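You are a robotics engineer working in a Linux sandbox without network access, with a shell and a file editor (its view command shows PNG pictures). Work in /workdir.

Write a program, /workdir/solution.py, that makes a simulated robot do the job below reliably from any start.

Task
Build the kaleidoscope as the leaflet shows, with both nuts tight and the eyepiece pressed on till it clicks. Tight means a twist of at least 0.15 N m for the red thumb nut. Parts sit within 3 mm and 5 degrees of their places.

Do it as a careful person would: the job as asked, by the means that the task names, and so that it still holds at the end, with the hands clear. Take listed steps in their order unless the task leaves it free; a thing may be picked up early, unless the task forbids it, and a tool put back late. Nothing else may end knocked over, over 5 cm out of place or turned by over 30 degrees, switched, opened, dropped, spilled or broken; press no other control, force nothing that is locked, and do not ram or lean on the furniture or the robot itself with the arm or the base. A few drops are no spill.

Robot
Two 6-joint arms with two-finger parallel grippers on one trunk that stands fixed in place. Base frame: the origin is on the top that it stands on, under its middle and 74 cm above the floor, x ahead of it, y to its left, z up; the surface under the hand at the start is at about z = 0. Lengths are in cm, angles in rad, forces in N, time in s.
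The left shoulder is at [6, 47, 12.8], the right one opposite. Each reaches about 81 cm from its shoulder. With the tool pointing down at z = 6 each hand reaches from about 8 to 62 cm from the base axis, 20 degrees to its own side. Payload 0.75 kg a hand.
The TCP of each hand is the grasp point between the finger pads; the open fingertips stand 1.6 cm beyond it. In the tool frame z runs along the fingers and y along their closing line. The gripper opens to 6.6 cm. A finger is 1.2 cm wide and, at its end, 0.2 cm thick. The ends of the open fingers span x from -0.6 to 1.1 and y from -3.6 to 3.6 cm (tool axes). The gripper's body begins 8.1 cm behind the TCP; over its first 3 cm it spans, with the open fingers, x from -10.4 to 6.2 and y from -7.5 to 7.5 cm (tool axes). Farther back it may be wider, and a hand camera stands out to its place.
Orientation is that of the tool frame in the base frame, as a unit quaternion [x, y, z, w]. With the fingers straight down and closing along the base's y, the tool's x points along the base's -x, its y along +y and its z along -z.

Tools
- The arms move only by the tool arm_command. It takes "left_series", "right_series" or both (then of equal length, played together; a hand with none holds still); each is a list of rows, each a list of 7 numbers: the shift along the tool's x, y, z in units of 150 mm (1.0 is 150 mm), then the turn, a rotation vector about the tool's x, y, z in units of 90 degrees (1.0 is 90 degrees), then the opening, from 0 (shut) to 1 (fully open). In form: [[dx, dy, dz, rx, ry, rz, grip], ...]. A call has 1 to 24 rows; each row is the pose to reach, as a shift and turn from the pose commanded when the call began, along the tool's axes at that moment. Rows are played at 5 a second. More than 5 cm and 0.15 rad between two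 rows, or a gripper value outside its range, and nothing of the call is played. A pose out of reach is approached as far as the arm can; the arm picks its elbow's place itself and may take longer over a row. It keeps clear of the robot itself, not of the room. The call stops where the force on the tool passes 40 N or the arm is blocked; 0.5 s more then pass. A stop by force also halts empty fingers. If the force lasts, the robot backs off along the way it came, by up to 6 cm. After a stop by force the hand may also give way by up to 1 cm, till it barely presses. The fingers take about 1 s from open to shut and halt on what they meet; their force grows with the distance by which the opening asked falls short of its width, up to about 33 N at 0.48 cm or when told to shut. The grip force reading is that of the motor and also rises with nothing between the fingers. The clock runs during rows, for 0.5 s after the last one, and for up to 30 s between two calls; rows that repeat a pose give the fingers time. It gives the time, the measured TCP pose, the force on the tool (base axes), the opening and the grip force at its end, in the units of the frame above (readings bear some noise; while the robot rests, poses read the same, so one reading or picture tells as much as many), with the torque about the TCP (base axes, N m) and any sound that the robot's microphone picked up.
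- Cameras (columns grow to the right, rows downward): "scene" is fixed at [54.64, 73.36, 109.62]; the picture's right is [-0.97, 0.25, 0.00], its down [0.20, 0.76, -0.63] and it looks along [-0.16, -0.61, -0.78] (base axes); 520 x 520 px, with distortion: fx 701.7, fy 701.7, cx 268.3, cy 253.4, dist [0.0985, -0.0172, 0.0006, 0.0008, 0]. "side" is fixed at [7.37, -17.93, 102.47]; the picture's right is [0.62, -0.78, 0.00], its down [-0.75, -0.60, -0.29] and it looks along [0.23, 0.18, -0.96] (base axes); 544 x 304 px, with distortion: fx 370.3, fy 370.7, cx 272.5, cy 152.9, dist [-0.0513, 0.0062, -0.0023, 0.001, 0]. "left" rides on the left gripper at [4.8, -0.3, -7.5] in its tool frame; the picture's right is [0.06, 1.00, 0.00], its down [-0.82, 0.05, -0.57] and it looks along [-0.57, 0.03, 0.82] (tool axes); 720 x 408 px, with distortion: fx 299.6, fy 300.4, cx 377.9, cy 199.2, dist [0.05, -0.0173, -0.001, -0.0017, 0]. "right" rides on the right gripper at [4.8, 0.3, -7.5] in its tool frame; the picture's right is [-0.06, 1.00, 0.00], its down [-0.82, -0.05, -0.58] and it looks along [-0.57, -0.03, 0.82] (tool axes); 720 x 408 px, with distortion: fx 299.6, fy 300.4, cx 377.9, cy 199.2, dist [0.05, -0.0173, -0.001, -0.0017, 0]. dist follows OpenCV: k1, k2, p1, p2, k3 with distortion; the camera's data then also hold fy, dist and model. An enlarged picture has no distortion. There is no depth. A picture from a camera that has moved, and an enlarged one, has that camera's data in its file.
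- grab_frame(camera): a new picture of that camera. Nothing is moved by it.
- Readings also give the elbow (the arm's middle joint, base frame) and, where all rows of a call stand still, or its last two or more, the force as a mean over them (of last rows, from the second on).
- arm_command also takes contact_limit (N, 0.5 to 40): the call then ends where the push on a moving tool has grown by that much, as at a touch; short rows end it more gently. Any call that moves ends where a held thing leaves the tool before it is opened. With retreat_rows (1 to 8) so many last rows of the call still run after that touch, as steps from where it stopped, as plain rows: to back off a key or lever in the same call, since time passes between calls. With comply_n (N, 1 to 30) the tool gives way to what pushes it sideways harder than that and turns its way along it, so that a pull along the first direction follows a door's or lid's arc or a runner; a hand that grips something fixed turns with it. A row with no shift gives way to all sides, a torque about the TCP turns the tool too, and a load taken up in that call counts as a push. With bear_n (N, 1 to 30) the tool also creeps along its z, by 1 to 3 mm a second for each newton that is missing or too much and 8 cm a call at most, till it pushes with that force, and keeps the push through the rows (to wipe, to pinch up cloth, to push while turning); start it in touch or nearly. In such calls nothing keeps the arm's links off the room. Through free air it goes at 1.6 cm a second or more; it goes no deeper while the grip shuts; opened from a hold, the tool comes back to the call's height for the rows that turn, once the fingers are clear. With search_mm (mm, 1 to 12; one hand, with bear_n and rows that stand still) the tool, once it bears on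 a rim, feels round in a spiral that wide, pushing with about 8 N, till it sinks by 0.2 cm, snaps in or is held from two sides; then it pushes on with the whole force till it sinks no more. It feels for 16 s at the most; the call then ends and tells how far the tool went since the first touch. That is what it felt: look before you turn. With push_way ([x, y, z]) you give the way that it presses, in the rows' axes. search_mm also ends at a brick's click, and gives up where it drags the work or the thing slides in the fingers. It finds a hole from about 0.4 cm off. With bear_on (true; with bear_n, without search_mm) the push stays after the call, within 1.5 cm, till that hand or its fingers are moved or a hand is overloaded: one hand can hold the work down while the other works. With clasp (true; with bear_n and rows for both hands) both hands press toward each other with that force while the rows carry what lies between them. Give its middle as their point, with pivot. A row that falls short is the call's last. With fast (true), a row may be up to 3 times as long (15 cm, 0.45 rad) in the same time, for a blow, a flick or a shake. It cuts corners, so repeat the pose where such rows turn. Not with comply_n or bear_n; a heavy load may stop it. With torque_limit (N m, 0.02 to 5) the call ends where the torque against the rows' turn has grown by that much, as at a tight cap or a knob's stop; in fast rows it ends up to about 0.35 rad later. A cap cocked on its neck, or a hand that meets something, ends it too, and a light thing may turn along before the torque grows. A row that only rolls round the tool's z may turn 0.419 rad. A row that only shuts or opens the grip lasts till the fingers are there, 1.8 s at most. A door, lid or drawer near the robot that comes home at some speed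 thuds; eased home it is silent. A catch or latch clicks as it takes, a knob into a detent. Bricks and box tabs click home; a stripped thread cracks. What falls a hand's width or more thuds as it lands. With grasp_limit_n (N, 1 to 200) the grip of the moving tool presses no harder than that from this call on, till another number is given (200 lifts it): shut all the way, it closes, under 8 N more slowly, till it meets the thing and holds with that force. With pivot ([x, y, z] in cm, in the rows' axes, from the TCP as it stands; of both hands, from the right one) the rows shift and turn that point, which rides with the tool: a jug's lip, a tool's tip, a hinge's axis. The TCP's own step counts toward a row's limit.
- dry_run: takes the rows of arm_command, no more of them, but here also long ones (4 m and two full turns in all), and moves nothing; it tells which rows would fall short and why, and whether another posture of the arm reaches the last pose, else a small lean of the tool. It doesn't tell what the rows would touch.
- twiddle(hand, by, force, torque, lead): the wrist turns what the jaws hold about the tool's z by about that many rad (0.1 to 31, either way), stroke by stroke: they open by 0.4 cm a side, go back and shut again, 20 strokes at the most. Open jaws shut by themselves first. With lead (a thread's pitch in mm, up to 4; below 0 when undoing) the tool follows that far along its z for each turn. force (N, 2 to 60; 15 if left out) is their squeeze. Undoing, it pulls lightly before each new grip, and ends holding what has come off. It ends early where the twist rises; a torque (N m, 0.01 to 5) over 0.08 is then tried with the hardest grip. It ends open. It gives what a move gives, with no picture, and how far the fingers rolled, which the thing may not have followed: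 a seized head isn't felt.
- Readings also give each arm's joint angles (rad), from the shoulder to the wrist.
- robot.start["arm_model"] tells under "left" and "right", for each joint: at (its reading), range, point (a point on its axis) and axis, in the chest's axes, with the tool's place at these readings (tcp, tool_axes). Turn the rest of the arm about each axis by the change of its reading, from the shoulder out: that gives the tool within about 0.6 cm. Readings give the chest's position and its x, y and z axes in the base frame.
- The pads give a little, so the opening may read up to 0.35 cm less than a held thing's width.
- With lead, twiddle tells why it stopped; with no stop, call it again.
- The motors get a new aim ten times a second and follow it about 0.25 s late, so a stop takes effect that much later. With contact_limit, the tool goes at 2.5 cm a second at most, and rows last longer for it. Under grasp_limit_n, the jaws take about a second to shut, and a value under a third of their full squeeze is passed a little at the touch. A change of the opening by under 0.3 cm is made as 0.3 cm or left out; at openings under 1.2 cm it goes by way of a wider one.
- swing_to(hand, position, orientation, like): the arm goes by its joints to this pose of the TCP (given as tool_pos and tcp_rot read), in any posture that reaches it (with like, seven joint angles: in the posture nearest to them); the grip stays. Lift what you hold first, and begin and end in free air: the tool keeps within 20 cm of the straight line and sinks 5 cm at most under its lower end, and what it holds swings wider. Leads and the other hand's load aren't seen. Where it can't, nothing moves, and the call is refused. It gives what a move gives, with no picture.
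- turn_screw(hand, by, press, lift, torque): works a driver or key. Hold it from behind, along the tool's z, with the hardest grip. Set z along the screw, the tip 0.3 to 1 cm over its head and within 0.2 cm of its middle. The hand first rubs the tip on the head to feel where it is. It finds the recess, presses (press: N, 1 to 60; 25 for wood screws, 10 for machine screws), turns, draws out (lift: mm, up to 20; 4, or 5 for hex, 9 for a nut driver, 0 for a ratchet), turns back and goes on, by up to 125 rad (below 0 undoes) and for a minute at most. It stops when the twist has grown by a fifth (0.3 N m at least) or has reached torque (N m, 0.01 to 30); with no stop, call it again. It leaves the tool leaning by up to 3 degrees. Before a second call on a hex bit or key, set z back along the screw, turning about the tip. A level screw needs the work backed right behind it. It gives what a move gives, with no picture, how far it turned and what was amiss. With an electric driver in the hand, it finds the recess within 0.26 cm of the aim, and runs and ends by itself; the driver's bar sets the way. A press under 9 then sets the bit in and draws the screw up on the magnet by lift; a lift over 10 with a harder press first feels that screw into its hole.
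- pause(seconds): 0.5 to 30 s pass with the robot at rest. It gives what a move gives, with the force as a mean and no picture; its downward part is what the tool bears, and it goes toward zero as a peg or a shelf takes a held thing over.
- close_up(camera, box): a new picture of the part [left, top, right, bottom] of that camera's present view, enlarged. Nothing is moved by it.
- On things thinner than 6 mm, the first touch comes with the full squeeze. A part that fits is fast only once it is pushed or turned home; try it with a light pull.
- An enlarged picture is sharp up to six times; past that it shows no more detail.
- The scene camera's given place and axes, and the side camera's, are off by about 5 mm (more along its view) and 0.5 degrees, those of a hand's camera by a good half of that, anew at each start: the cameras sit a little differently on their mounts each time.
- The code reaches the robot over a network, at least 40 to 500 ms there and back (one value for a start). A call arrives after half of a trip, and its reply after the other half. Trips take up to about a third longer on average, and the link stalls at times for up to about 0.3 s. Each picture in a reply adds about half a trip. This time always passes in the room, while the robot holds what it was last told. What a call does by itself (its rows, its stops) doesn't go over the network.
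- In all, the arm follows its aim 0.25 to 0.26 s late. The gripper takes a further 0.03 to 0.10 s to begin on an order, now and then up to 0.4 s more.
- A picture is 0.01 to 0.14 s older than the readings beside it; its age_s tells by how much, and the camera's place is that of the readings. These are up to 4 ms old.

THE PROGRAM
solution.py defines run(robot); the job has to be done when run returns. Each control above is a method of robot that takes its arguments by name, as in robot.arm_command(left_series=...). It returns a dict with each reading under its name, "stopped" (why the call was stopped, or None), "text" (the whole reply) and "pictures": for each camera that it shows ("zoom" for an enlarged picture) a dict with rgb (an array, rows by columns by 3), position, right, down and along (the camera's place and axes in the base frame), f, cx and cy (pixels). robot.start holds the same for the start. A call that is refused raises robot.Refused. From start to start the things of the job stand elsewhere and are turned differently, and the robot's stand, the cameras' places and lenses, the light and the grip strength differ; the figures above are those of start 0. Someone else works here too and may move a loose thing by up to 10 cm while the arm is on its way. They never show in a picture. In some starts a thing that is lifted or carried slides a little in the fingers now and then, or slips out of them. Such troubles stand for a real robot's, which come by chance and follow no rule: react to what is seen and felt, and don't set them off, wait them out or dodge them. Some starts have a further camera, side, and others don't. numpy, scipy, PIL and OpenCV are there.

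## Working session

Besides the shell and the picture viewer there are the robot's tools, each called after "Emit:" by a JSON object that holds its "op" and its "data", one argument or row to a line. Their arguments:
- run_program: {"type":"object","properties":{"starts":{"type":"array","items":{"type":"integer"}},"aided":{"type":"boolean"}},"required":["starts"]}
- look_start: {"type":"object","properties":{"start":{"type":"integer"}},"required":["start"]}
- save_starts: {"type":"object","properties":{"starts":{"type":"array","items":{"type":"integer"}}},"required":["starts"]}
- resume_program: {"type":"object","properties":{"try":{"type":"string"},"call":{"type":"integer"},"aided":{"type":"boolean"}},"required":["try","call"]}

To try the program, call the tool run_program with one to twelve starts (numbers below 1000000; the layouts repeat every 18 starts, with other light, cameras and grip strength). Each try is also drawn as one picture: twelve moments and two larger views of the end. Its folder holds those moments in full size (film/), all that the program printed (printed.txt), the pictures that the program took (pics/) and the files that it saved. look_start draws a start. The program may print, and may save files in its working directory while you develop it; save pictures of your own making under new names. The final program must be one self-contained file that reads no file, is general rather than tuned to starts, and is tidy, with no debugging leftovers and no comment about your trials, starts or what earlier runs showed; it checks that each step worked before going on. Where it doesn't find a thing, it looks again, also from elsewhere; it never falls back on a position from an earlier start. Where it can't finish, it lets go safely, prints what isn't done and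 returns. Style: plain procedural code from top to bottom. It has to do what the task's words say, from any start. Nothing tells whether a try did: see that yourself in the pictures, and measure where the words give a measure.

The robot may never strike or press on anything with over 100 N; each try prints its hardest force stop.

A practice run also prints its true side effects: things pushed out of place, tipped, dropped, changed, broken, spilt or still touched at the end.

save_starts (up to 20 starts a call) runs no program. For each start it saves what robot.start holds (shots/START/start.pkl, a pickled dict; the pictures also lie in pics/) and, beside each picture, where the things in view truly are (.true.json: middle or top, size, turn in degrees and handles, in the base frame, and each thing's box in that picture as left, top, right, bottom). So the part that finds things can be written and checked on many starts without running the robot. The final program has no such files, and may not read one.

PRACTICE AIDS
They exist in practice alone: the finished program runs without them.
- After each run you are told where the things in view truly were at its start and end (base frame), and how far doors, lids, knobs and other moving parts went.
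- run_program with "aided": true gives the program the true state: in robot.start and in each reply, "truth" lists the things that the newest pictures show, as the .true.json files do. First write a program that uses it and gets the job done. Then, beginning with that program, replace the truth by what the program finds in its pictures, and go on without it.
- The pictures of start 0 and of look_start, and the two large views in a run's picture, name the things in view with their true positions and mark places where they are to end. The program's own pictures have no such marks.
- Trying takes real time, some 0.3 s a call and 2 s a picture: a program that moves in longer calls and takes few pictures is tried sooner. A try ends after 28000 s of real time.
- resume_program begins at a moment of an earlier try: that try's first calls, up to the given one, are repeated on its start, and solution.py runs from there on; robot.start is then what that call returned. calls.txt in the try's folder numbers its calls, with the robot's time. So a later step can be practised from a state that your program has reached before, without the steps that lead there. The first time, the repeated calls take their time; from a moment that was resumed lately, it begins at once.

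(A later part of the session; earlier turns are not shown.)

View /workdir/runs/033_start115/film.png

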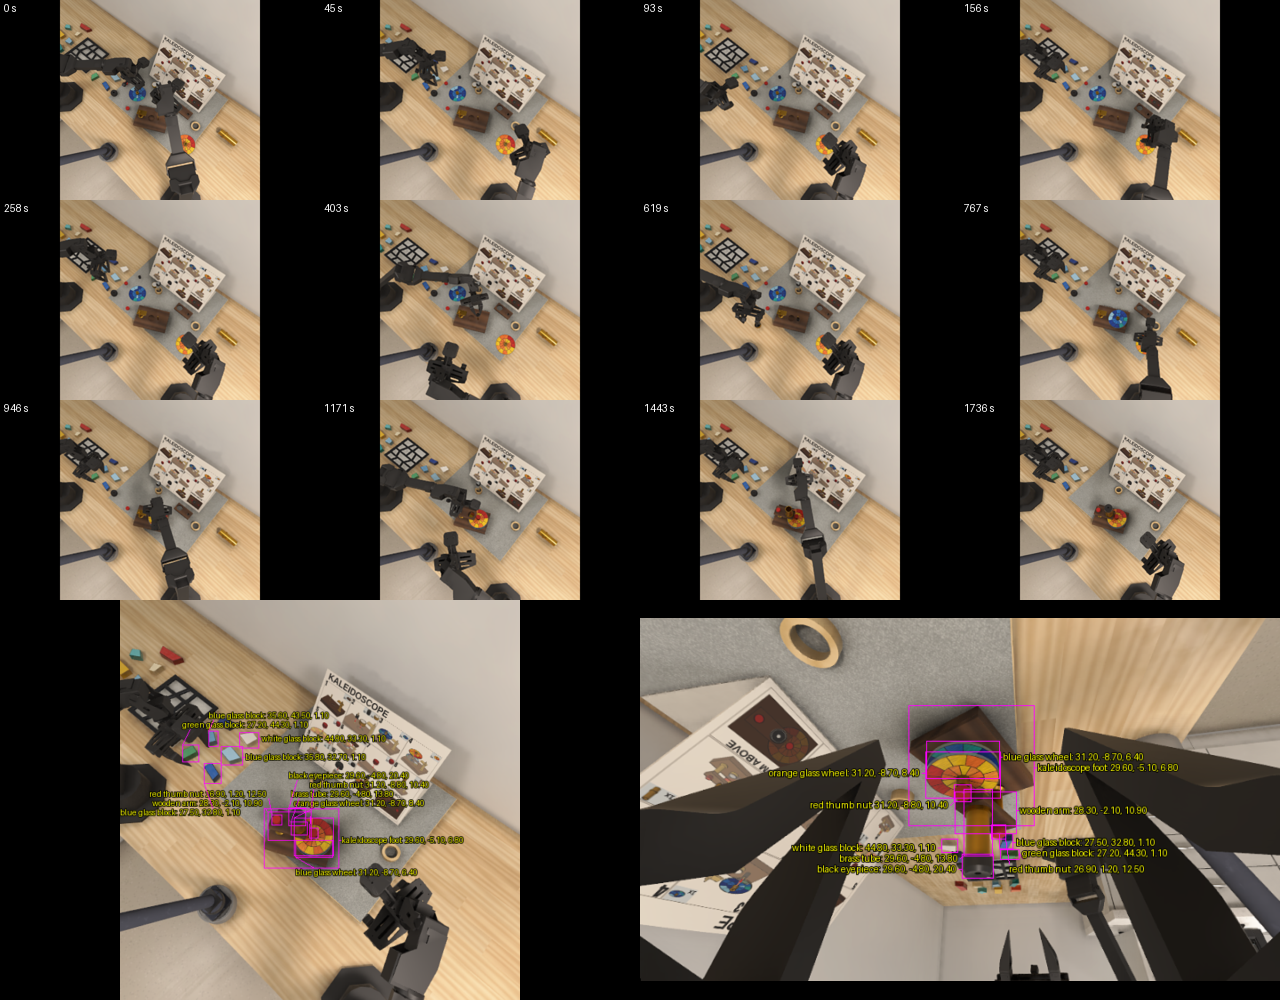

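```bash
cd /workdir; cat > /tmp/m.py <<'E'
import sys,glob,os,cv2,numpy as np
d,a,b=sys.argv[1],int(sys.argv[2]),int(sys.argv[3])
fs=sorted(glob.glob(d+'/pics/*.png'),key=lambda f:int(os.path.basename(f).split('_')[0]))
fs=fs[a:b if b else None]
S=int(sys.argv[4]) if len(sys.argv)>4 else 200
cols=1600//S
ims=[]
for f in fs:
    im=cv2.imread(f); h,w=im.shape[:2]; s=S/max(h,w); im=cv2.resize(im,(int(w*s),int(h*s)),interpolation=cv2.INTER_AREA)
    c=np.zeros((S,S,3),np.uint8); c[:im.shape[0],:im.shape[1]]=im
    cv2.putText(c,os.path.basename(f).split('_')[0],(3,14),0,0.5,(0,255,255),1); ims.append(c)
while len(ims)%cols: ims.append(np.zeros((S,S,3),np.uint8))
cv2.imwrite('view/m.png',np.vstack([np.hstack(ims[i:i+cols]) for i in range(0,len(ims),cols)]))
E
cp /tmp/m.py tools/mp.py; ./py tools/mp.py runs/033_start115 -56 0; grep -c close_up runs/033_start115/calls.txt;  grep close_up runs/033_start115/calls.txt | tail -56 | cut -d' ' -f1 | tr '\n' ' '
```

```text
245
660 662 663 670 672 673 676 677 683 692 694 695 708 710 711 714 715 720 726 729 730 737 740 741 744 745 752 753 762 763 768 773 775 776 785 787 788 791 792 798 799 813 814 820 821 826 832 834 835 840 842 843 846 847 853 854 
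```

View /workdir/view/m.png

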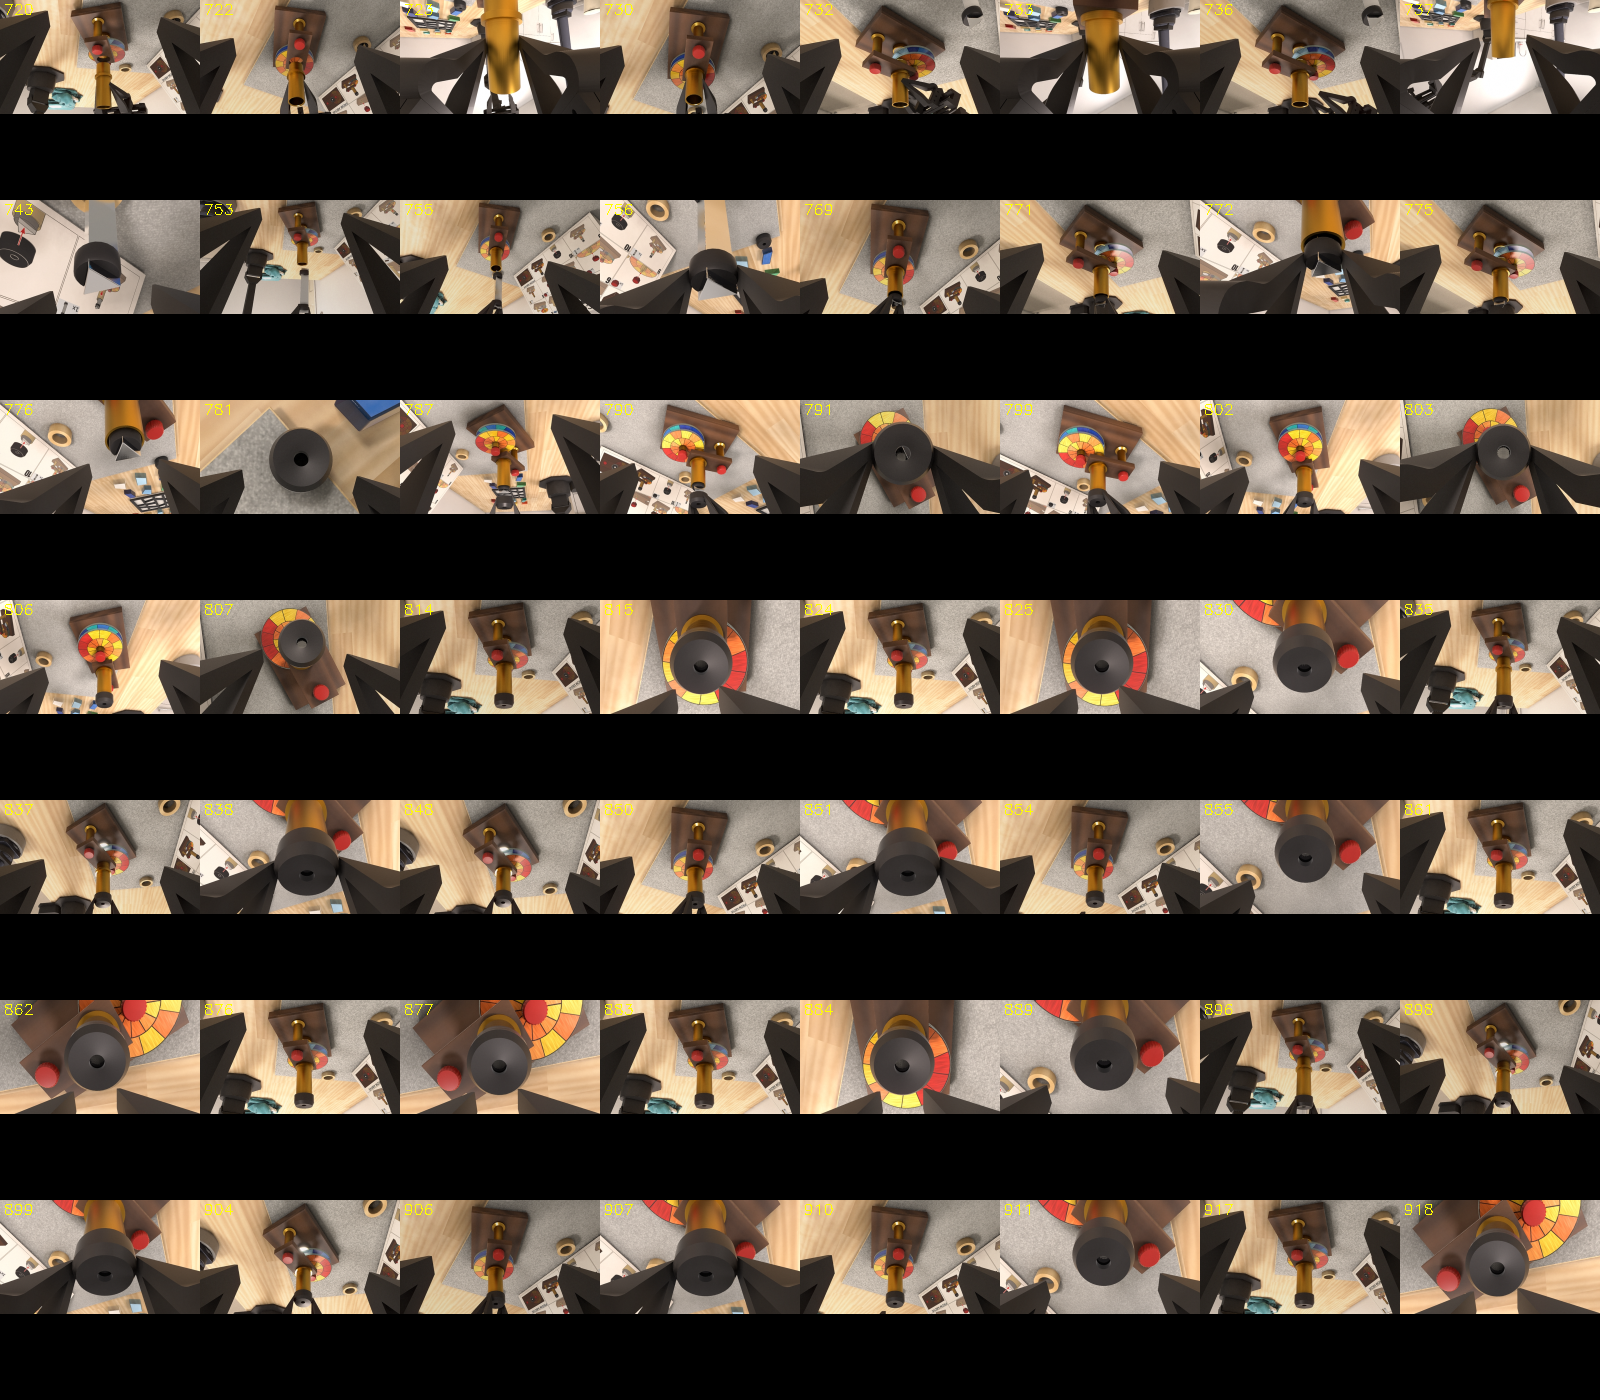

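```bash
cd /workdir; cat exp/h3.py; cat tools/ev.sh; grep -h "sight.*eyepiece" runs/031_*/log.txt | cut -c1-220 | tail -30
```

```text
# ======== dev harness
import pickle, time, os
np.set_printoptions(precision=2,suppress=True,linewidth=200)
TRUE={'spacer':'black spacer','mirror':'round mirror','blue wheel':'blue glass wheel','orange wheel':'orange glass wheel','arm':'wooden arm','tube':'brass tube','prism':'mirror prism','axle nut':'red thumb nut','post nut':'red thumb nut','eyepiece':'black eyepiece'}
DEV=SimpleNamespace(t=0,n=0,job=None,fits=0,verbose=True,truth=None,depth=0,save=True)
class Count:
    def __init__(s,r): s.r=r; s.start=r.start; s.Refused=r.Refused; DEV.truth=r.start.get('truth')
    def __getattr__(s,k):
        f=getattr(s.r,k)
        def g(**kw):
            DEV.n+=1; r=f(**kw); DEV.last=r; DEV.t=r.get('t',DEV.t)
            if r.get('truth'): DEV.truth=r['truth']
            ex=[l for l in r['text'].split('\n') if l and not l.startswith(('left_','right_','left joints allow','right joints allow','chest','t:','truth','stops so far'))] if k not in('grab_frame','close_up') else []
            if ex: say('   !',k,ex)
            return r
        return g
def say(*a):
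    with open('log.txt','a') as f: print('%4.0f #%d'%(DEV.t,DEV.n),' '*DEV.depth,*a,file=f)
def pack(v):
    v=SimpleNamespace(**{**vars(v),'blockers':[(SimpleNamespace(solids=s.solids,balls=s.balls),T) for s,T in v.blockers]})
    d=dict(v.__dict__); d['gain']=getattr(v,'gain',np.ones(3)); d['image']=cv2.imencode('.jpg',np.clip(v.image/d['gain']+.5,0,255).astype(np.uint8),[cv2.IMWRITE_JPEG_QUALITY,95,cv2.IMWRITE_JPEG_SAMPLING_FACTOR,cv2.IMWRITE_JPEG_SAMPLING_FACTOR_444])[1]
    return {k:x for k,x in d.items() if k in('image','f','centre','width','height','holder','mount','blockers','camera','gain')}
def store(tag,**d):
    DEV.fits+=1
    if DEV.save: pickle.dump(d,open('d%03d_%s.pkl'%(DEV.fits,tag.replace(' ','_')),'wb'))
    return DEV.fits
def truth_now(job,name):
    for c in ('scene','side'):
        if c in job.mounts and DEV.truth:
            r=job.robot.grab_frame(camera=c); L=[t for t in r.get('truth',[]) if t['name']==TRUE.get(name,'kaleidoscope '+name)]
            if L:
                t=min(L,key=lambda t:size(np.array(t['centre'])-job.poses[name][:3,3]) if name in job.poses else 0); return t['centre'],t['yaw'],t['tilt'],t['foot_top_z']
def brief(x):
    if isinstance(x,dict) and 'text' in x: return 'stop' if x['stopped'] else 'ok'
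    if isinstance(x,dict): return {k:round(float(v),2) for k,v in x.items()}
    if isinstance(x,SimpleNamespace) and hasattr(x,'hand'): return '%s lean %.0f cost %.1f open %.1f place %s'%(x.hand,np.arccos(np.clip(-x.grip[2,2],-1,1))/DEG,x.cost,x.opening,None if x.place is None else (x.place[:3,3],round(lean_of(x.place)/DEG)))
    if isinstance(x,list) and len(x)>6: return len(x)
    if isinstance(x,np.ndarray) and x.shape==(4,4): return x[:3,3]
    if isinstance(x,list) and x and not isinstance(x[0],str): return len(x)
    return x if not callable(x) else ''
def trace(*names,only_false=False):
    for n in names:
        def w(f,n=n):
            def g(job,*a,**k):
                DEV.depth+=1; t=time.process_time()
                try: r=f(job,*a,**k)
                finally: DEV.depth-=1
                if not only_false or not r: say(n,*[brief(x) for x in a],'->',brief(r),'cpu %.1f'%(time.process_time()-t))
                return r
            return g
        if n in globals(): globals()[n]=w(globals()[n])
def state(job,h):
    r=DEV.last; return 'F %s T %s gap %s'%(r.get(h+'_contact_force'),r.get(h+'_ft_torque'),r.get(h+'_finger_gap'))
_adjust=adjust
def adjust(poses,shapes,sightings,ties,slack=.25):
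    fit=_adjust(poses,shapes,sightings,ties,slack)
    if getattr(DEV,'insight',0) and not getattr(DEV,'inrel',0): DEV.fit=(poses,sightings,ties,fit); DEV.full=getattr(DEV,"full",0)+1
    return fit
_sight=sight
def sight(job,hand,names,*a,**k):
    before=dict(job.poses); DEV.full=0; DEV.insight=1; ok=_sight(job,hand,names,*a,**k); DEV.insight=0; poses,si,ties,fit=DEV.fit; m={n:match(fit,n)[0] for _,n in si}; V=list({id(v):v for v,_ in si}.values())
    n=store('sight_'+names[-1],views=[pack(v) for v in V],before=before,start=poses,after=fit.poses,names=list(m),ties=ties,matches=m)
    o=[]
    for x in m:
        e=pose_error(inv(before[x])@fit.poses[x]); o.append('%s %.2f/%.0f mm%s deg%s'%(x,m[x],match(fit,x)[1],((fit.poses[x][:3,3]-before[x][:3,3])*10).round(1),(e[:3]/DEG).round(1)))
    say(' sight d%d'%n,hand,len(V),'ALT' if DEV.full>1 else '','' if ok else 'UNSEEN',' | '.join(o)); return ok
_glide=glide
def glide(job,hand,goal,stride=1.5,**k):
    r=_glide(job,hand,goal,stride,**k)
    if getattr(DEV,'trail',None) is not None: arm=job.arms[hand]; DEV.trail.append('mm%s dq%s drift%s %s'%(((job.poses[hand][:3,3]-goal[:3,3])*10).round(1),((arm.joints-readings_for(arm,goal))/DEG).round(1),(arm.drift/DEG).round(1),state(job,hand)))
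    if stride==.8: L=job.arms[hand].load; say('  glide err mm',((job.poses[hand][:3,3]-goal[:3,3])*10).round(1),'over seat %.2f'%height_over_seat(job,L) if L else '',state(job,hand))
    return r
_settle=settle
def settle(job,hand,goal,*a,**k):
    n=DEV.n; DEV.trail=[]; r=_settle(job,hand,goal,*a,**k); say('  settle',r,DEV.n-n,((job.poses[hand][:3,3]-goal[:3,3])*10).round(1)); T=DEV.trail; DEV.trail=None
    if not r:
        for l in T: say('    trail',l)
        say('    trail q',job.arms[hand].joints,'d%d'%store('held',views=[pack(still_view(job,c,job.poses[hand][None,:3,3],8)) for c in job.mounts if in_view(job,c,job.poses[hand][:3,3])],poses=dict(job.poses),goal=goal))
    return r
_roll=roll
def roll(job,hand,angle,*a,**k):
    t=DEV.t; q=job.arms[hand].joints[5]; p=job.poses[hand][:3,3]; r=_roll(job,hand,angle,*a,**k)
    if 0<angle<.1: say('  wring went %.1f'%((job.arms[hand].joints[5]-q)/DEG),state(job,hand),'nut',[t and t[1] for t in [truth_now(job,n) for n in ('axle nut' if 'arm' not in job.seats else 'post nut','foot')]])
    elif angle>0: say('  roll %.2f went %.2f in %.1fs'%(angle,job.arms[hand].joints[5]-q,DEV.t-t),((job.poses[hand][:3,3]-p)*10).round(1),state(job,hand))
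    return r
_seated=is_seated
def is_seated(job,hand,name):
    r=_seated(job,hand,name); off=inv(seat_of(job,name))@job.poses[name] if name in job.poses else np.eye(4); say('is_seated',name,r,off[:3,3],'lean %.1f'%(lean_of(off)/DEG),'truth',truth_now(job,name),'foot',truth_now(job,'foot')); return r
_best_pose=best_pose
def best_pose(job,views,name,T):
    r=_best_pose(job,views,name,T); say('  best_pose',name,'%.2f'%r[1],middle_of(job,name,r[0]),'lean %.0f'%(lean_of(r[0])/DEG)); return r
_follow=follow
def follow(job,hand,path,push=(0,0,0)):
    r=_follow(job,hand,path,push)
    if size(push)>5: say('  push %.0f'%size(push),job.poses[hand][:3,3],state(job,hand))
    return r
_lose=lose
def lose(job,name):
    say('LOSE',name,job.poses[name][:3,3],'truth',truth_now(job,name)); _lose(job,name)
_new_job=new_job
def new_job(robot): DEV.job=_new_job(Count(robot)); return DEV.job
_balance=balance
def balance(job,view,*a):
    _balance(job,view,*a); view.gain=FELT_LEVEL/job.greys.get(view.camera,np.full(3,FELT_LEVEL))
_look=look_round
def look_round(job,*a,**k):
    V=_look(job,*a,**k); say('look_round d%d'%store('round',views=[pack(v) for v in V],poses=dict(job.poses),seats=dict(job.seats),truth=job.robot.start.get('truth'),now=DEV.truth),len(V)); return V
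trace('mount_part','plan_move','pick_up','put_down','insert','screw_down','calibrate_arms','search_for','set_aside','press_on','find_foot_again','find_station','find_fixture','do_step')
trace('travel',only_false=True)
def variant():
    for k in range(99):
        try: os.mkdir('/tmp/var/%d'%k); print('VARIANT',k); return k
        except FileExistsError: pass
_rel=best_relative
def best_relative(*a):
    DEV.inrel=1; r=_rel(*a); DEV.inrel=0; return r
_sits=sits_right
def sits_right(job,name,held=False):
    r=_sits(job,name,held)
    if held: off=inv(seat_of(job,name))@job.poses[name]; h=np.array([PARTS[name].hold_x,0,PARTS[name].holds[0]]); say('  held_in',name,r,apply(off,h)-h,'lean %.1f'%(lean_of(off)/DEG))
    return r
trace('step_aside','way_as_held',only_false=True)
trace('wring')
def arm_truth(job):
    a,f=truth_now(job,'arm'),truth_now(job,'foot'); return a and f and (a[1]-f[1]+180)%360-180
_straighten=straighten_arm
def straighten_arm(job,hand):
    a=heading_of(job.seats['arm'][:3,0])/DEG; t=arm_truth(job); _straighten(job,hand); say('STRAIGHTEN',hand,'%.1f'%a,'truth',t,'->',arm_truth(job))
#!/bin/bash
# events of a run: failures, losses, stops, sounds
for d in /workdir/runs/$1*; do echo "== $(basename $d) $(tail -1 $d/printed.txt)"; grep -E "LOSE|-> False|-> None cpu.*plan|plan_move.*-> None|is_seated.*False|heard|stopped|search_for|set_aside|ALT" $d/log.txt | grep -v "torque grew\|sank and bears\|heard: snap\|plan_move [a-z ]* True" | sed 's/foot [0-9.]*\/[0-9]* mm[^|]*|//; s/ foot (\[.*//; s/ cpu.*//; s/  */ /g; s/the commanded pose is now the measured one//; s/arm_command//' | cut -c1-${3:-150} | head -${2:-12}; done
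1240 #744      sight d75 left 1   eyepiece 0.80/23 mm[0.  1.5 0.7] deg[ 0.1  0.2 -0. ]
1261 #756      sight d76 left 3   foot 0.86/162 mm[ 0.   1.9 -0.4] deg[0.1 0.1 0.1] | arm 0.79/80 mm[-0.2  1.8 -0.2] deg[0.5 0.  0. ] | tube 0.80/88 mm[0.  2.4 0.1] deg[ 0.2 -0.1  0. ] | eyepiece 0.80/58 mm[ 0.5 -0.   0.
1277 #768      sight d77 left 3   foot 0.85/152 mm[-0.2 -0.2 -0.8] deg[-0.1 -0.1  0.1] | arm 0.81/84 mm[-0.  -0.1 -0.9] deg[-0.2 -0.   0.1] | tube 0.84/68 mm[ 0.4  0.2 -0.8] deg[0.8 0.8 0.1] | eyepiece 0.80/64 mm[ 0.6 -0
1280 #772     sight d78 left 2   foot 0.88/73 mm[0.3 0.1 1. ] deg[ 0.1  0.1 -0.2] | arm 0.77/42 mm[-0.   0.   0.6] deg[ 0.2 -0.1 -0.2] | tube 0.87/34 mm[ 0.3 -0.2  0.3] deg[-0.3 -0.6 -0.2] | eyepiece 0.80/48 mm[-0.9  1.1
1293 #780     sight d79 right 2   foot 0.89/83 mm[ 0.3 -0.5  0.1] deg[ 0.  -0.1  0. ] | arm 0.80/39 mm[ 0.3 -0.6  0.3] deg[ 0.   0.2 -0.3] | tube 0.82/39 mm[ 0.4 -1.3  0.5] deg[-0.   0.  -0.3] | eyepiece 0.84/48 mm[ 0.5 
1305 #793     sight d80 right 2   foot 0.89/83 mm[-0.1 -0.3 -0.1] deg[-0. -0. -0.] | arm 0.82/41 mm[-0.1 -0.2 -0.1] deg[-0.1  0.   0. ] | tube 0.82/38 mm[-0.3 -0.1 -0. ] deg[0.3 0.1 0. ] | eyepiece 0.84/48 mm[-0.  -0.6 -
1070 #640      sight d66 left 1   eyepiece 0.72/25 mm[ 1.1 -0.6  1.3] deg[-0.   0.3  0. ]
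1088 #651      sight d67 left 3   foot 0.83/171 mm[ 0.  -0.5  0.1] deg[ 0.1 -0.2 -0.1] | arm 0.74/94 mm[ 0.  -0.  -0.3] deg[ 0.2 -0.  -0.2] | tube 0.80/99 mm[-0.1 -0.1 -0.2] deg[-0.   0.1 -0.2] | eyepiece 0.77/63 mm[0.1 
1101 #661      sight d68 left 3   foot 0.85/167 mm[ 0.  -0.2 -0.4] deg[ 0. -0. -0.] | arm 0.80/95 mm[-0.1 -0.2 -0.4] deg[-0.1 -0.   0. ] | tube 0.79/72 mm[-0.2  0.3 -0.5] deg[ 0.5 -0.   0. ] | eyepiece 0.79/65 mm[-0.1 -0
1106 #665     sight d69 left 2   foot 0.86/95 mm[ 0.  -0.1  0.2] deg[-0.1  0.  -0. ] | arm 0.80/61 mm[ 0.1 -0.2 -0.1] deg[-0.2 -0.1 -0.1] | tube 0.84/42 mm[-0.1 -0.5 -0.1] deg[-0.4  0.3 -0.1] | eyepiece 0.76/49 mm[-0.1  
1119 #673     sight d70 left 2   foot 0.82/93 mm[ 0.1  0.  -0.2] deg[0.1 0.  0.1] | arm 0.82/57 mm[ 0.1  0.2 -0. ] deg[ 0.1  0.1 -0. ] | tube 0.81/39 mm[ 0.2 -0.1 -0. ] deg[-0.3 -0.2 -0. ] | eyepiece 0.79/51 mm[-0.   0.2
1131 #687     sight d71 left 2   foot 0.83/94 mm[ 0.1 -0.2  0.3] deg[ 0.  0. -0.] | arm 0.83/58 mm[ 0.1 -0.2  0.3] deg[0.  0.1 0. ] | tube 0.79/39 mm[0.1 0.3 0.2] deg[ 0.1 -0.1  0. ] | eyepiece 0.79/51 mm[ 0.   0.  -0.9]
1190 #654      sight d66 left 1   eyepiece 0.69/25 mm[1.4 0.6 0.9] deg[-0.4  0.   0. ]
1207 #664      sight d67 left 3   foot 0.81/176 mm[ 0.  -0.7 -0.7] deg[ 0.2 -0.1 -0.1] | arm 0.81/95 mm[ 0.  -0.5 -0.7] deg[-0.  -0.1 -0.1] | tube 0.80/95 mm[-0.1 -0.5 -0.5] deg[-0.   0.1 -0.1] | eyepiece 0.77/56 mm[1.  
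1221 #674      sight d68 left 3   foot 0.81/160 mm[-0.3  0.4 -0.2] deg[-0.1 -0.1  0. ] | arm 0.79/93 mm[-0.3  0.4 -0.3] deg[-0.3  0.   0.2] | tube 0.82/69 mm[-0.3  0.3 -0.4] deg[-0.1  0.   0.2] | eyepiece 0.78/61 mm[-0.3
1226 #678     sight d69 left 2   foot 0.80/85 mm[ 0.4 -0.2  0.2] deg[-0.1  0.1 -0.1] | arm 0.80/59 mm[ 0.3 -0.5  0.1] deg[-0.1 -0.  -0.1] | tube 0.83/41 mm[ 0.3 -0.3 -0.1] deg[-0.1  0.1 -0.1] | eyepiece 0.77/50 mm[ 0.3 -
1240 #686     sight d70 left 2   foot 0.79/100 mm[-0.  -0.6 -0.4] deg[ 0.2 -0.1  0.1] | arm 0.85/58 mm[-0.1 -0.4 -0. ] deg[0.2 0.  0. ] | tube 0.76/38 mm[ 0.  -0.6 -0.1] deg[-0.2 -0.  -0. ] | eyepiece 0.80/48 mm[-0.  -0.
1253 #699     sight d71 left 2   foot 0.78/100 mm[0.1 0.2 0. ] deg[-0.  0. -0.] | arm 0.83/59 mm[0.1 0.2 0.1] deg[0.1 0.1 0. ] | tube 0.75/35 mm[0.1 0.8 0. ] deg[ 0.2 -0.2  0. ] | eyepiece 0.79/48 mm[-0.1  0.6 -1.2] deg[
1208 #744      sight d76 left 1   eyepiece 0.78/25 mm[-0.5 -0.3  0.2] deg[-0.1 -0.  -0. ]
1228 #756      sight d77 left 3   foot 0.80/160 mm[ 1.4  2.1 -1.2] deg[ 0.2  0.2 -0.1] | arm 0.86/88 mm[ 1.5  1.8 -1.2] deg[0.5 0.4 0.2] | tube 0.83/87 mm[ 1.4  1.7 -0.7] deg[-0.1 -0.1  0.2] | eyepiece 0.84/55 mm[1.2 0.9
1240 #767      sight d78 left 3   foot 0.87/151 mm[-0.4 -0.4 -0.2] deg[-0.1 -0.1  0.1] | arm 0.84/88 mm[-0.1 -0.2 -0.1] deg[-0.1 -0.1  0.1] | tube 0.87/66 mm[ 0.3 -0.4 -0.4] deg[-0.1 -0.2  0.1] | eyepiece 0.83/60 mm[0.9 
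1243 #771     sight d79 left 2   foot 0.85/76 mm[ 0.4 -0.1 -0. ] deg[-0.  -0.  -0.1] | arm 0.82/50 mm[ 0.2  0.1 -0.4] deg[ 0.  -0.1 -0.1] | tube 0.86/34 mm[ 0.3  0.3 -0.3] deg[ 0.1 -0.1 -0.1] | eyepiece 0.83/49 mm[ 0.7 -
1255 #779     sight d80 right 2   foot 0.88/67 mm[-0.6 -1.   0.5] deg[-0.  -0.   0.3] | arm 0.89/38 mm[-0.6 -1.3  0.5] deg[-0.  -0.1  0.2] | tube 0.83/44 mm[-0.9 -1.7  0.7] deg[-0.   0.3  0.2] | eyepiece 0.85/49 mm[-0.5 
1266 #792     sight d81 right 2   foot 0.89/65 mm[-0.2 -0.   0.3] deg[-0. -0.  0.] | arm 0.87/38 mm[-0.2 -0.1  0.3] deg[ 0.1 -0.1  0. ] | tube 0.84/41 mm[-0.5 -0.1  0.2] deg[ 0.1 -0.   0. ] | eyepiece 0.84/49 mm[-0.8 -0.
1319 #665      sight d66 left 1   eyepiece 0.74/24 mm[ 1.3 -0.2  1. ] deg[-0.5 -0.2  0. ]
1338 #675      sight d67 left 3   foot 0.86/178 mm[-0.2  0.1 -0.4] deg[ 0.2 -0.  -0.1] | arm 0.83/89 mm[-0.1  0.1 -0.4] deg[ 0.2 -0.  -0. ] | tube 0.83/98 mm[-0.4  0.2 -0.3] deg[ 0.1  0.1 -0. ] | eyepiece 0.79/59 mm[-0.5
1354 #685      sight d68 left 3   foot 0.86/166 mm[-0.3 -0.   0.1] deg[-0.1 -0.1  0. ] | arm 0.80/82 mm[-0.1 -0.  -0.1] deg[-0.1 -0.1 -0.1] | tube 0.85/72 mm[-0.5 -0.  -0.1] deg[ 0.   0.1 -0.1] | eyepiece 0.77/63 mm[-0.5
1360 #689     sight d69 left 2   foot 0.87/88 mm[0.4 0.1 0.3] deg[ 0.  0. -0.] | arm 0.81/47 mm[ 0.3 -0.   0.1] deg[-0.1 -0.1  0. ] | tube 0.85/42 mm[ 0.4 -0.   0.2] deg[-0.2 -0.   0. ] | eyepiece 0.77/49 mm[ 0.1 -0.5  1
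1376 #697     sight d70 left 2   foot 0.86/96 mm[ 0.2 -0.1 -0.5] deg[ 0.3  0.1 -0. ] | arm 0.85/58 mm[0.  0.1 0. ] deg[0.3 0.3 0.1] | tube 0.80/40 mm[ 0.2  0.1 -0.2] deg[-0.2 -0.2  0.1] | eyepiece 0.81/48 mm[0.  0.3 0.2]
1392 #711     sight d71 left 2   foot 0.87/97 mm[-0.  -0.  -0.2] deg[0.1 0.1 0. ] | arm 0.85/58 mm[-0.1  0.  -0. ] deg[0.3 0.2 0.1] | tube 0.80/38 mm[-0.3  0.5 -0.2] deg[ 0.1 -0.   0.1] | eyepiece 0.82/48 mm[-0.3  0.7 -1
```

```bash
cd /workdir; cat src/30_vision.py src/50_look.py
```

```text
# ---------------------------------------------------------------- fitting models to pictures

PIXEL_SHIFT, FELT_LEVEL = 0.25, 135.0
SEEN, CLEAR, SURE = 0.47, 0.62, 0.8


def ramp(x, none, full):
    return np.clip((x - none) / (full - none), 0, 1)


def likeness(colours, stuff):
    """How well colours suit a stuff, from 0 to 1, in a picture that shows the felt as grey."""
    r, g, b = np.moveaxis(np.log((np.maximum(colours, 0) + 4) / (FELT_LEVEL + 4)), -1, 0)
    red, yellow, level = r - g, g - b, np.maximum(np.maximum(r, g), b)
    if stuff == DARK:
        return ramp(level, -0.4, -0.8) * ramp(np.abs(red), 0.24, 0.12)
    if stuff == WALNUT:
        return ramp(red, 0.06, 0.16) * ramp(red, 0.6, 0.45) * ramp(level, 0.15, -0.15) * ramp(yellow - red, 0.12, 0.02)
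    if stuff == BRASS:
        return ramp(yellow, 0.35, 0.6) * ramp(red, 0.7, 0.5)
    if stuff == RED:
        return ramp(red - yellow, 0.2, 0.5) * ramp(yellow, 0.45, 0.3)
    if stuff == BLUE:
        return ramp(red + yellow, -0.12, -0.3)
    if stuff == ORANGE:
        return ramp(red + yellow, 0.5, 0.75) * ramp(level, -0.3, 0)
    return ramp(red + yellow, 0.25, 0.1)


def make_view(picture, holder, mount, blockers):
    """An undistorted picture whose camera sits at mount in the frame of the body named holder."""
    rgb, f, cx, cy = picture["rgb"], picture["f"], picture["cx"], picture["cy"]
    height, width = rgb.shape[:2]
    if "dist" in picture:
        given = np.array([[f, 0, cx], [0, picture.get("fy", f), cy], [0, 0, 1]])
        plain = np.array([[f, 0, cx], [0, f, cy], [0, 0, 1]])
        maps = cv2.initUndistortRectifyMap(given, np.asarray(picture["dist"], float), None, plain, (width, height), cv2.CV_32FC1)
        rgb = cv2.remap(rgb, *maps, cv2.INTER_CUBIC, borderMode=cv2.BORDER_REPLICATE)
    image = cv2.GaussianBlur(rgb.astype(np.float32), (0, 0), 0.7)
    return SimpleNamespace(image=image, f=f, centre=np.array([cx, cy]) - PIXEL_SHIFT, width=width, height=height,
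                           camera=holder, holder=holder, mount=mount, blockers=blockers)


def project(view, in_camera):
    return in_camera[..., :2] / np.maximum(in_camera[..., 2:], 0.1) * view.f + view.centre


def edge_samples(view, name, poses, shapes, pitch):
    """The edge points of a body that this view shows, about pitch pixels apart."""
    camera = poses[view.holder] @ view.mount
    to_camera = inv(camera) @ poses[name]
    eye = inv(to_camera)[:3, 3]
    rows = np.vstack([shapes[name].edges, cone_outlines(shapes[name], eye)])
    points = apply(to_camera, rows[:, :3])
    pixels = project(view, points)
    along = (project(view, points + rows[:, 3:6] @ to_camera[:3, :3].T * 0.01) - pixels) / 0.01
    stretch = np.linalg.norm(along, axis=1)
    to_eye = unit(eye - rows[:, :3])
    facing_a, facing_b = (rows[:, 6:9] * to_eye).sum(1), (rows[:, 9:12] * to_eye).sum(1)
    keep = (points[:, 2] > 1) & (np.maximum(facing_a, facing_b) > 0)
    keep &= (pixels > 4).all(1) & (pixels < [view.width - 5, view.height - 5]).all(1)
    keep &= np.arange(len(rows)) * 0.6180339887 % 1 < stretch * rows[:, 12] / pitch
    if keep.any():
        bodies = view.blockers + [(shapes[n], poses[n]) for n in poses if n in shapes]
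        keep[keep] = ~hidden(apply(poses[name], rows[keep, :3]), camera[:3, 3], bodies)
    rows, points, pixels, along = rows[keep], points[keep], pixels[keep], unit(along[keep])
    normal = np.stack([along[:, 1], -along[:, 0]], 1)
    outward = project(view, points + (rows[:, 6:9] + rows[:, 9:12]) @ to_camera[:3, :3].T * 0.01) - pixels
    normal *= np.where((outward * normal).sum(1) < 0, -1, 1)[:, None]
    return SimpleNamespace(view=view, name=name, points=rows[:, :3], pixels=pixels, normal=normal, scale=view.f / points[:, 2],
                           outline=np.minimum(facing_a, facing_b)[keep] < 0,
                           length=np.maximum(rows[:, 12], pitch / np.maximum(stretch[keep], 1)))


def find_edges(samples, slack):
    """Notes the strongest picture edges across each sample: their offsets in pixels and their merits."""
    reach = int(np.clip(2.5 * slack * np.median(samples.scale), 5, 45))
    steps = np.arange(-reach - 3, reach + 4)
    along = samples.normal[:, ::-1] * [1, -1]
    spots = (samples.pixels[:, None, None] + steps[None, :, None, None] * samples.normal[:, None, None]
             + np.array([-3, -1.5, 0, 1.5, 3])[None, None, :, None] * along[:, None, None]).astype(np.float32)
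    colours = cv2.remap(samples.view.image, spots.reshape(len(spots), -1, 2), None, cv2.INTER_LINEAR, borderMode=cv2.BORDER_REPLICATE)
    colours = colours.reshape(len(spots), len(steps), -1, 3).mean(2)
    slope = np.linalg.norm(colours[:, 3:-1] - colours[:, 1:-3], axis=2)
    before, here, after = slope[:, :-2], slope[:, 1:-1], slope[:, 2:]
    contrast = here / ((colours[:, :-6] + colours[:, 6:]).mean(2) / 2 + 40)
    merit = np.where((here >= before) & (here > after), contrast ** 2 / (contrast ** 2 + 0.17 ** 2), 0)
    offset = steps[3:-3] + 0.5 * (before - after) / np.minimum(before - 2 * here + after, -1e-6)
    best = np.argsort(-merit, axis=1)[:, :6]
    samples.offsets, samples.merits = np.take_along_axis(offset, best, 1), np.take_along_axis(merit, best, 1)


def edge_residuals(samples, poses, slack):
    """How far each sample has to move, its weight, and its slopes by the body's and the holder's pose."""
    view = samples.view
    to_holder = inv(poses[view.holder]) @ poses[samples.name]
    in_holder = apply(to_holder, samples.points)
    points = apply(inv(view.mount), in_holder)
    gaps = samples.offsets - ((project(view, points) - samples.pixels) * samples.normal).sum(1)[:, None]
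    spread = np.maximum(slack * samples.scale, 0.8)
    shares = samples.merits * np.exp(-0.5 * (gaps / spread[:, None]) ** 2)
    total = shares.sum(1) + 1e-12
    residual = (shares * gaps).sum(1) / total
    samples.support = total / (total + 0.08)
    noise = 0.6 ** 2 + (0.012 * samples.scale) ** 2 + (shares * (gaps - residual[:, None]) ** 2).sum(1) / total
    weight = samples.support * np.minimum(samples.length / 0.5, 1) / noise
    depth = points[:, 2:]
    push = np.hstack([samples.normal, -(samples.normal * points[:, :2] / depth).sum(1, keepdims=True)]) * view.f / depth
    push = push @ view.mount[:3, :3].T
    by_holder = -np.hstack([np.cross(in_holder, push), push])
    push = push @ to_holder[:3, :3]
    return residual, weight, np.hstack([np.cross(samples.points, push), push]), by_holder


def tie(name, anchor, relative, degrees, shift, about=np.eye(4)):
    """Expects a body at this pose in the frame of anchor, within spreads that hold in the body's frame about."""
    spreads = np.concatenate([np.broadcast_to(degrees, 3) * DEG, np.broadcast_to(shift, 3)])
    root = adjoint(inv(about)) / spreads[:, None]
    return SimpleNamespace(name=name, anchor=anchor, relative=relative, weight=root.T @ root)


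def adjust(poses, shapes, sightings, ties, slack=0.25):
    """Moves the tied bodies till their edges meet those of the (view, name) sightings."""
    poses = dict(poses)
    names = list(dict.fromkeys(t.name for t in ties))
    slots = {name: slice(6 * k, 6 * k + 6) for k, name in enumerate(names)}
    count = 6 * len(names)
    while True:
        groups = [edge_samples(view, name, poses, shapes, 7) for view, name in sightings]
        groups = [g for g in groups if len(g.points)]
        for group in groups:
            find_edges(group, slack)
        for narrowing in (1, 1, 0.8, 0.65, 0.5):
            normal, right = np.eye(count) * 1e-6, np.zeros(count)
            for group in groups:
                residual, weight, by_body, by_holder = edge_residuals(group, poses, slack * narrowing)
                by_body[:, 2] *= group.name not in ROUND
                slopes = np.zeros((len(residual), count))
                for name, slope in ((group.name, by_body), (group.view.holder, by_holder)):
                    if name in slots:
                        slopes[:, slots[name]] += slope
                weight = weight * min(1, (0.1 / slack) ** 2)
                normal += slopes.T @ (slopes * weight[:, None])
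                right += slopes.T @ (residual * weight)
            for t in ties:
                anchor = poses[t.anchor]
                slopes = np.zeros((6, count))
                slopes[:, slots[t.name]] = np.eye(6)
                if t.anchor in slots:
                    slopes[:, slots[t.anchor]] = -adjoint(inv(poses[t.name]) @ anchor)
                normal += slopes.T @ t.weight @ slopes
                right -= slopes.T @ t.weight @ pose_error(inv(anchor @ t.relative) @ poses[t.name])
            step = np.linalg.solve(normal, right)
            for name in names:
                poses[name] = poses[name] @ small_pose(step[slots[name]])
        if slack < 0.04:
            return SimpleNamespace(poses=poses, groups=groups, slots=slots, covariance=np.linalg.inv(normal))
        slack /= 2.2


def match(fit, name):
    """The share of a body's visible edge that the pictures confirm, and the length of that edge."""
    groups = [g for g in fit.groups if g.name == name]
    if not groups:
        return 0.0, 0.0
    length = np.concatenate([g.length * np.where(g.outline, 1, 0.4) for g in groups])
    support = np.concatenate([g.support for g in groups])
    return float(length @ support / length.sum()), float(length.sum())


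def best_shift(view, name, poses, shapes, radius):
    """Slides a body's edges over the picture, up to radius (cm); gives the best shift in space and its score."""
    camera = poses[view.holder] @ view.mount
    samples = edge_samples(view, name, poses, shapes, 5)
    if len(samples.points) < 8:
        return np.zeros(3), 0.0
    scale = np.median(samples.scale)
    extent = size(np.ptp(samples.pixels, axis=0))
    step = int(np.clip(max(extent / 90, radius * scale / 45), 1, 6) + 0.5)
    reach = int(radius * scale / step) + 1
    image = cv2.resize(view.image, None, fx=1 / step, fy=1 / step, interpolation=cv2.INTER_AREA)
    image = cv2.copyMakeBorder(image, *[reach + 3] * 4, cv2.BORDER_REPLICATE)
    pixels = np.round((samples.pixels + 0.5) / step - 0.5).astype(int) + reach + 3
    low, high = pixels.min(0) - reach - 2, pixels.max(0) + reach + 3
    image, pixels = image[low[1]:high[1], low[0]:high[0]], pixels - low
    level = cv2.blur(image.mean(2), (3, 3)) + 40
    slope_x, slope_y = cv2.Sobel(image, -1, 1, 0) / 4, cv2.Sobel(image, -1, 0, 1) / 4
    xx, xy, yy = [(a * b).sum(2) / level ** 2 for a, b in ((slope_x, slope_x), (slope_x, slope_y), (slope_y, slope_y))]
    directions = np.round(np.arctan2(samples.normal[:, 1], samples.normal[:, 0]) * 8 / np.pi).astype(int) % 16
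    score, weights, maps = np.zeros((2 * reach + 1,) * 2), np.where(samples.outline, 1, 0.4), {}
    for (x, y), direction, weight in zip(pixels, directions % 8, weights):
        if direction not in maps:
            c, s = np.cos(direction * np.pi / 8), np.sin(direction * np.pi / 8)
            across = c * c * xx + 2 * c * s * xy + s * s * yy
            merit = across / (across + 3 * (xx + yy - across) + 0.2 ** 2)
            maps[direction] = cv2.GaussianBlur(cv2.dilate(merit.astype(np.float32), np.ones((3, 3))), (0, 0), 0.8)
        score += weight * maps[direction][y - reach:y + reach + 1, x - reach:x + reach + 1]
    rows, columns = np.mgrid[-reach:reach + 1, -reach:reach + 1]
    score *= (1 - 0.12 * (rows ** 2 + columns ** 2) / reach ** 2) / weights.sum()
    best = score.argmax()
    return camera[:3, :2] @ np.array([columns.flat[best], rows.flat[best]]) * step / scale, float(score.flat[best])


# ---------------------------------------------------------------- pictures

def camera_pose(picture):
    u, _, vt = np.linalg.svd(np.stack([picture["right"], picture["down"], picture["along"]], 1))
    return frame(u @ vt, picture["position"])


def view_of(job, camera, picture):
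    if camera in HANDS:
        set_reading(job, camera, camera_pose(picture) @ inv(job.arms[camera].read_mount))
    blockers = [body for arm in job.arms.values() for body in arm_bodies(arm, arm.joints, arm.gap)] + [TRUNK]
    return make_view(picture, camera, job.mounts[camera], blockers)


def full_view(job, camera):
    return view_of(job, camera, job.robot.grab_frame(camera=camera)["pictures"][camera])


def raw_pixels(job, camera, points):
    """Where points lie in a camera's own, distorted picture."""
    lens = job.robot.start["pictures"][camera]
    in_camera = apply(inv(job.poses[camera] @ job.mounts[camera]), points)
    rays = np.clip(in_camera[:, :2] / np.maximum(in_camera[:, 2:], 0.1), -1.3, 1.3)
    k1, k2 = lens.get("dist", (0, 0))[:2]
    square = (rays ** 2).sum(1, keepdims=True)
    return rays * (1 + k1 * square + k2 * square ** 2) * lens["f"] + [lens["cx"], lens["cy"]]


def close_view(job, camera, points, margin):
    """An enlarged picture that holds these points, with a margin (cm) round them."""
    limit = np.array(job.robot.start["pictures"][camera]["rgb"].shape[1::-1])
    pixels = np.clip(raw_pixels(job, camera, (np.asarray(points)[:, None] + box_corners([-margin] * 3, [margin] * 3)).reshape(-1, 3)), 0, limit)
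    half = limit * np.clip((np.ptp(pixels, axis=0) / limit).max(), 1 / 6, 1) / 2
    middle = np.clip((pixels.min(0) + pixels.max(0)) / 2, half, limit - half)
    box = np.concatenate([middle - half, middle + half]).round().astype(int).tolist()
    return view_of(job, camera, job.robot.close_up(camera=camera, box=box)["pictures"]["zoom"])


def looking_pose(job, hand, target, heading, elevation, distance, cant=0.0):
    """The tool pose from which the hand's camera has the target in the middle of its picture."""
    along = turn_z(heading) @ [np.cos(elevation), 0, -np.sin(elevation)]
    right = turn_z(heading) @ [0, 1, 0]
    R = np.stack([right, np.cross(along, right), along], 1) @ turn_z(cant)
    return frame(R, target - along * distance) @ inv(job.mounts[hand])


# ---------------------------------------------------------------- calibration

POSE_NOISE = np.diag([0.12 * DEG] * 3 + [0.04] * 3) ** 2


def fit_mount(job, hand):
    """Finds where the hand's camera truly sits, from the edges of its own fingers."""
    view = full_view(job, hand)
    view.holder, view.mount, view.blockers = "camera", np.eye(4), []
    poses, shapes = {"camera": job.mounts[hand], hand: np.eye(4)}, {hand: hand_shape(job.arms[hand].gap)}
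    ties = [tie("camera", hand, job.mounts[hand], 0.35, [0.2, 0.2, 0.4])]
    poses["camera"] = shifted(poses["camera"], -best_shift(view, hand, poses, shapes, 0.8)[0])
    fit = adjust(poses, shapes, [(view, hand)], ties)
    if match(fit, hand)[0] > 0.5:
        job.mounts[hand] = fit.poses["camera"]
    return match(fit, hand)[0]


def calibration_slopes(job, hand, q):
    """How a sighting of the foot changes with both arms' errors and with the foot's pose."""
    arm, slopes, first = job.arms[hand], np.zeros((6, 42)), 18 * HANDS.index(hand)
    back = inv(true_pose(arm, q))
    by_joints = adjoint(inv(small_pose(arm.errors[6:12]))) @ joint_slopes(arm, q + joint_errors(arm, q))
    slopes[:, first:first + 18] = np.hstack([by_joints, np.eye(6), adjoint(back @ frame(None, arm.shoulder))])
    slopes[:, 36:] = -adjoint(back @ job.poses["foot"])
    return slopes


def calibrate(job, records, expected):
    """Fits the arms' errors and the foot's pose to sightings of it; gives the normal matrix and the misfits."""
    of_arm = np.concatenate([np.array([1.2, 0.5, 1.2, 3, 2, 3]) * DEG, [0.25 * DEG] * 3, [0.08] * 3, [0.3 * DEG] * 3, [0.3, 0.3, 0.2]])
    prior = np.concatenate([of_arm, of_arm, [0.01 * DEG, 0.01 * DEG, 3 * DEG, 1.5, 1.5, 0.01]]) ** -2.0
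    misfits = np.zeros(len(records))
    for _ in range(5):
        foot = job.poses["foot"]
        normal = np.diag(prior)
        right = -prior * np.concatenate([job.arms[hand].errors for hand in HANDS] + [pose_error(inv(expected) @ foot)])
        for k, (hand, q, hand_in_foot, weight) in enumerate(records):
            slopes = calibration_slopes(job, hand, q)
            error = pose_error(inv(true_pose(job.arms[hand], q)) @ foot @ hand_in_foot)
            misfits[k] = np.sqrt(error @ weight @ error)
            normal += slopes.T @ weight @ slopes
            right += slopes.T @ weight @ error
        step = np.linalg.solve(normal, right)
        job.arms["left"].errors += step[:18]
        job.arms["right"].errors += step[18:36]
        job.poses["foot"] = foot @ small_pose(step[36:])
    for hand, arm in job.arms.items():
        job.poses[hand] = true_pose(arm, arm.joints)
    return normal, misfits


def foot_record(job, hand, radius):
    """Measures where the hand is against the foot, which may be radius off its expected place; None if it isn't seen."""
    view = close_view(job, hand, points_of(job, "foot")[::20], 0.75 * radius)
    camera, fits = job.poses[hand] @ view.mount, []
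    for angle in (0, -2, 2):
        foot = camera @ frame(turn_z(angle * radius * DEG)) @ inv(camera) @ job.poses["foot"]
        poses = {**job.poses, "foot": shifted(foot, best_shift(view, "foot", {**job.poses, "foot": foot}, job.shapes, radius)[0])}
        ties = [tie("foot", "base", poses["foot"], 3, 2)]
        fits.append(adjust(adjust(poses, job.shapes, [(view, "foot")], ties, 0.7).poses, job.shapes, [(view, "foot")], ties, 0.15))
    fit = max(fits, key=lambda f: match(f, "foot")[0])
    if match(fit, "foot")[0] < CLEAR:
        return None
    hand_in_foot = inv(fit.poses["foot"]) @ job.poses[hand]
    carry = adjoint(inv(hand_in_foot))
    return hand, job.arms[hand].joints, hand_in_foot, np.linalg.inv(2 * carry @ fit.covariance @ carry.T + POSE_NOISE)
```

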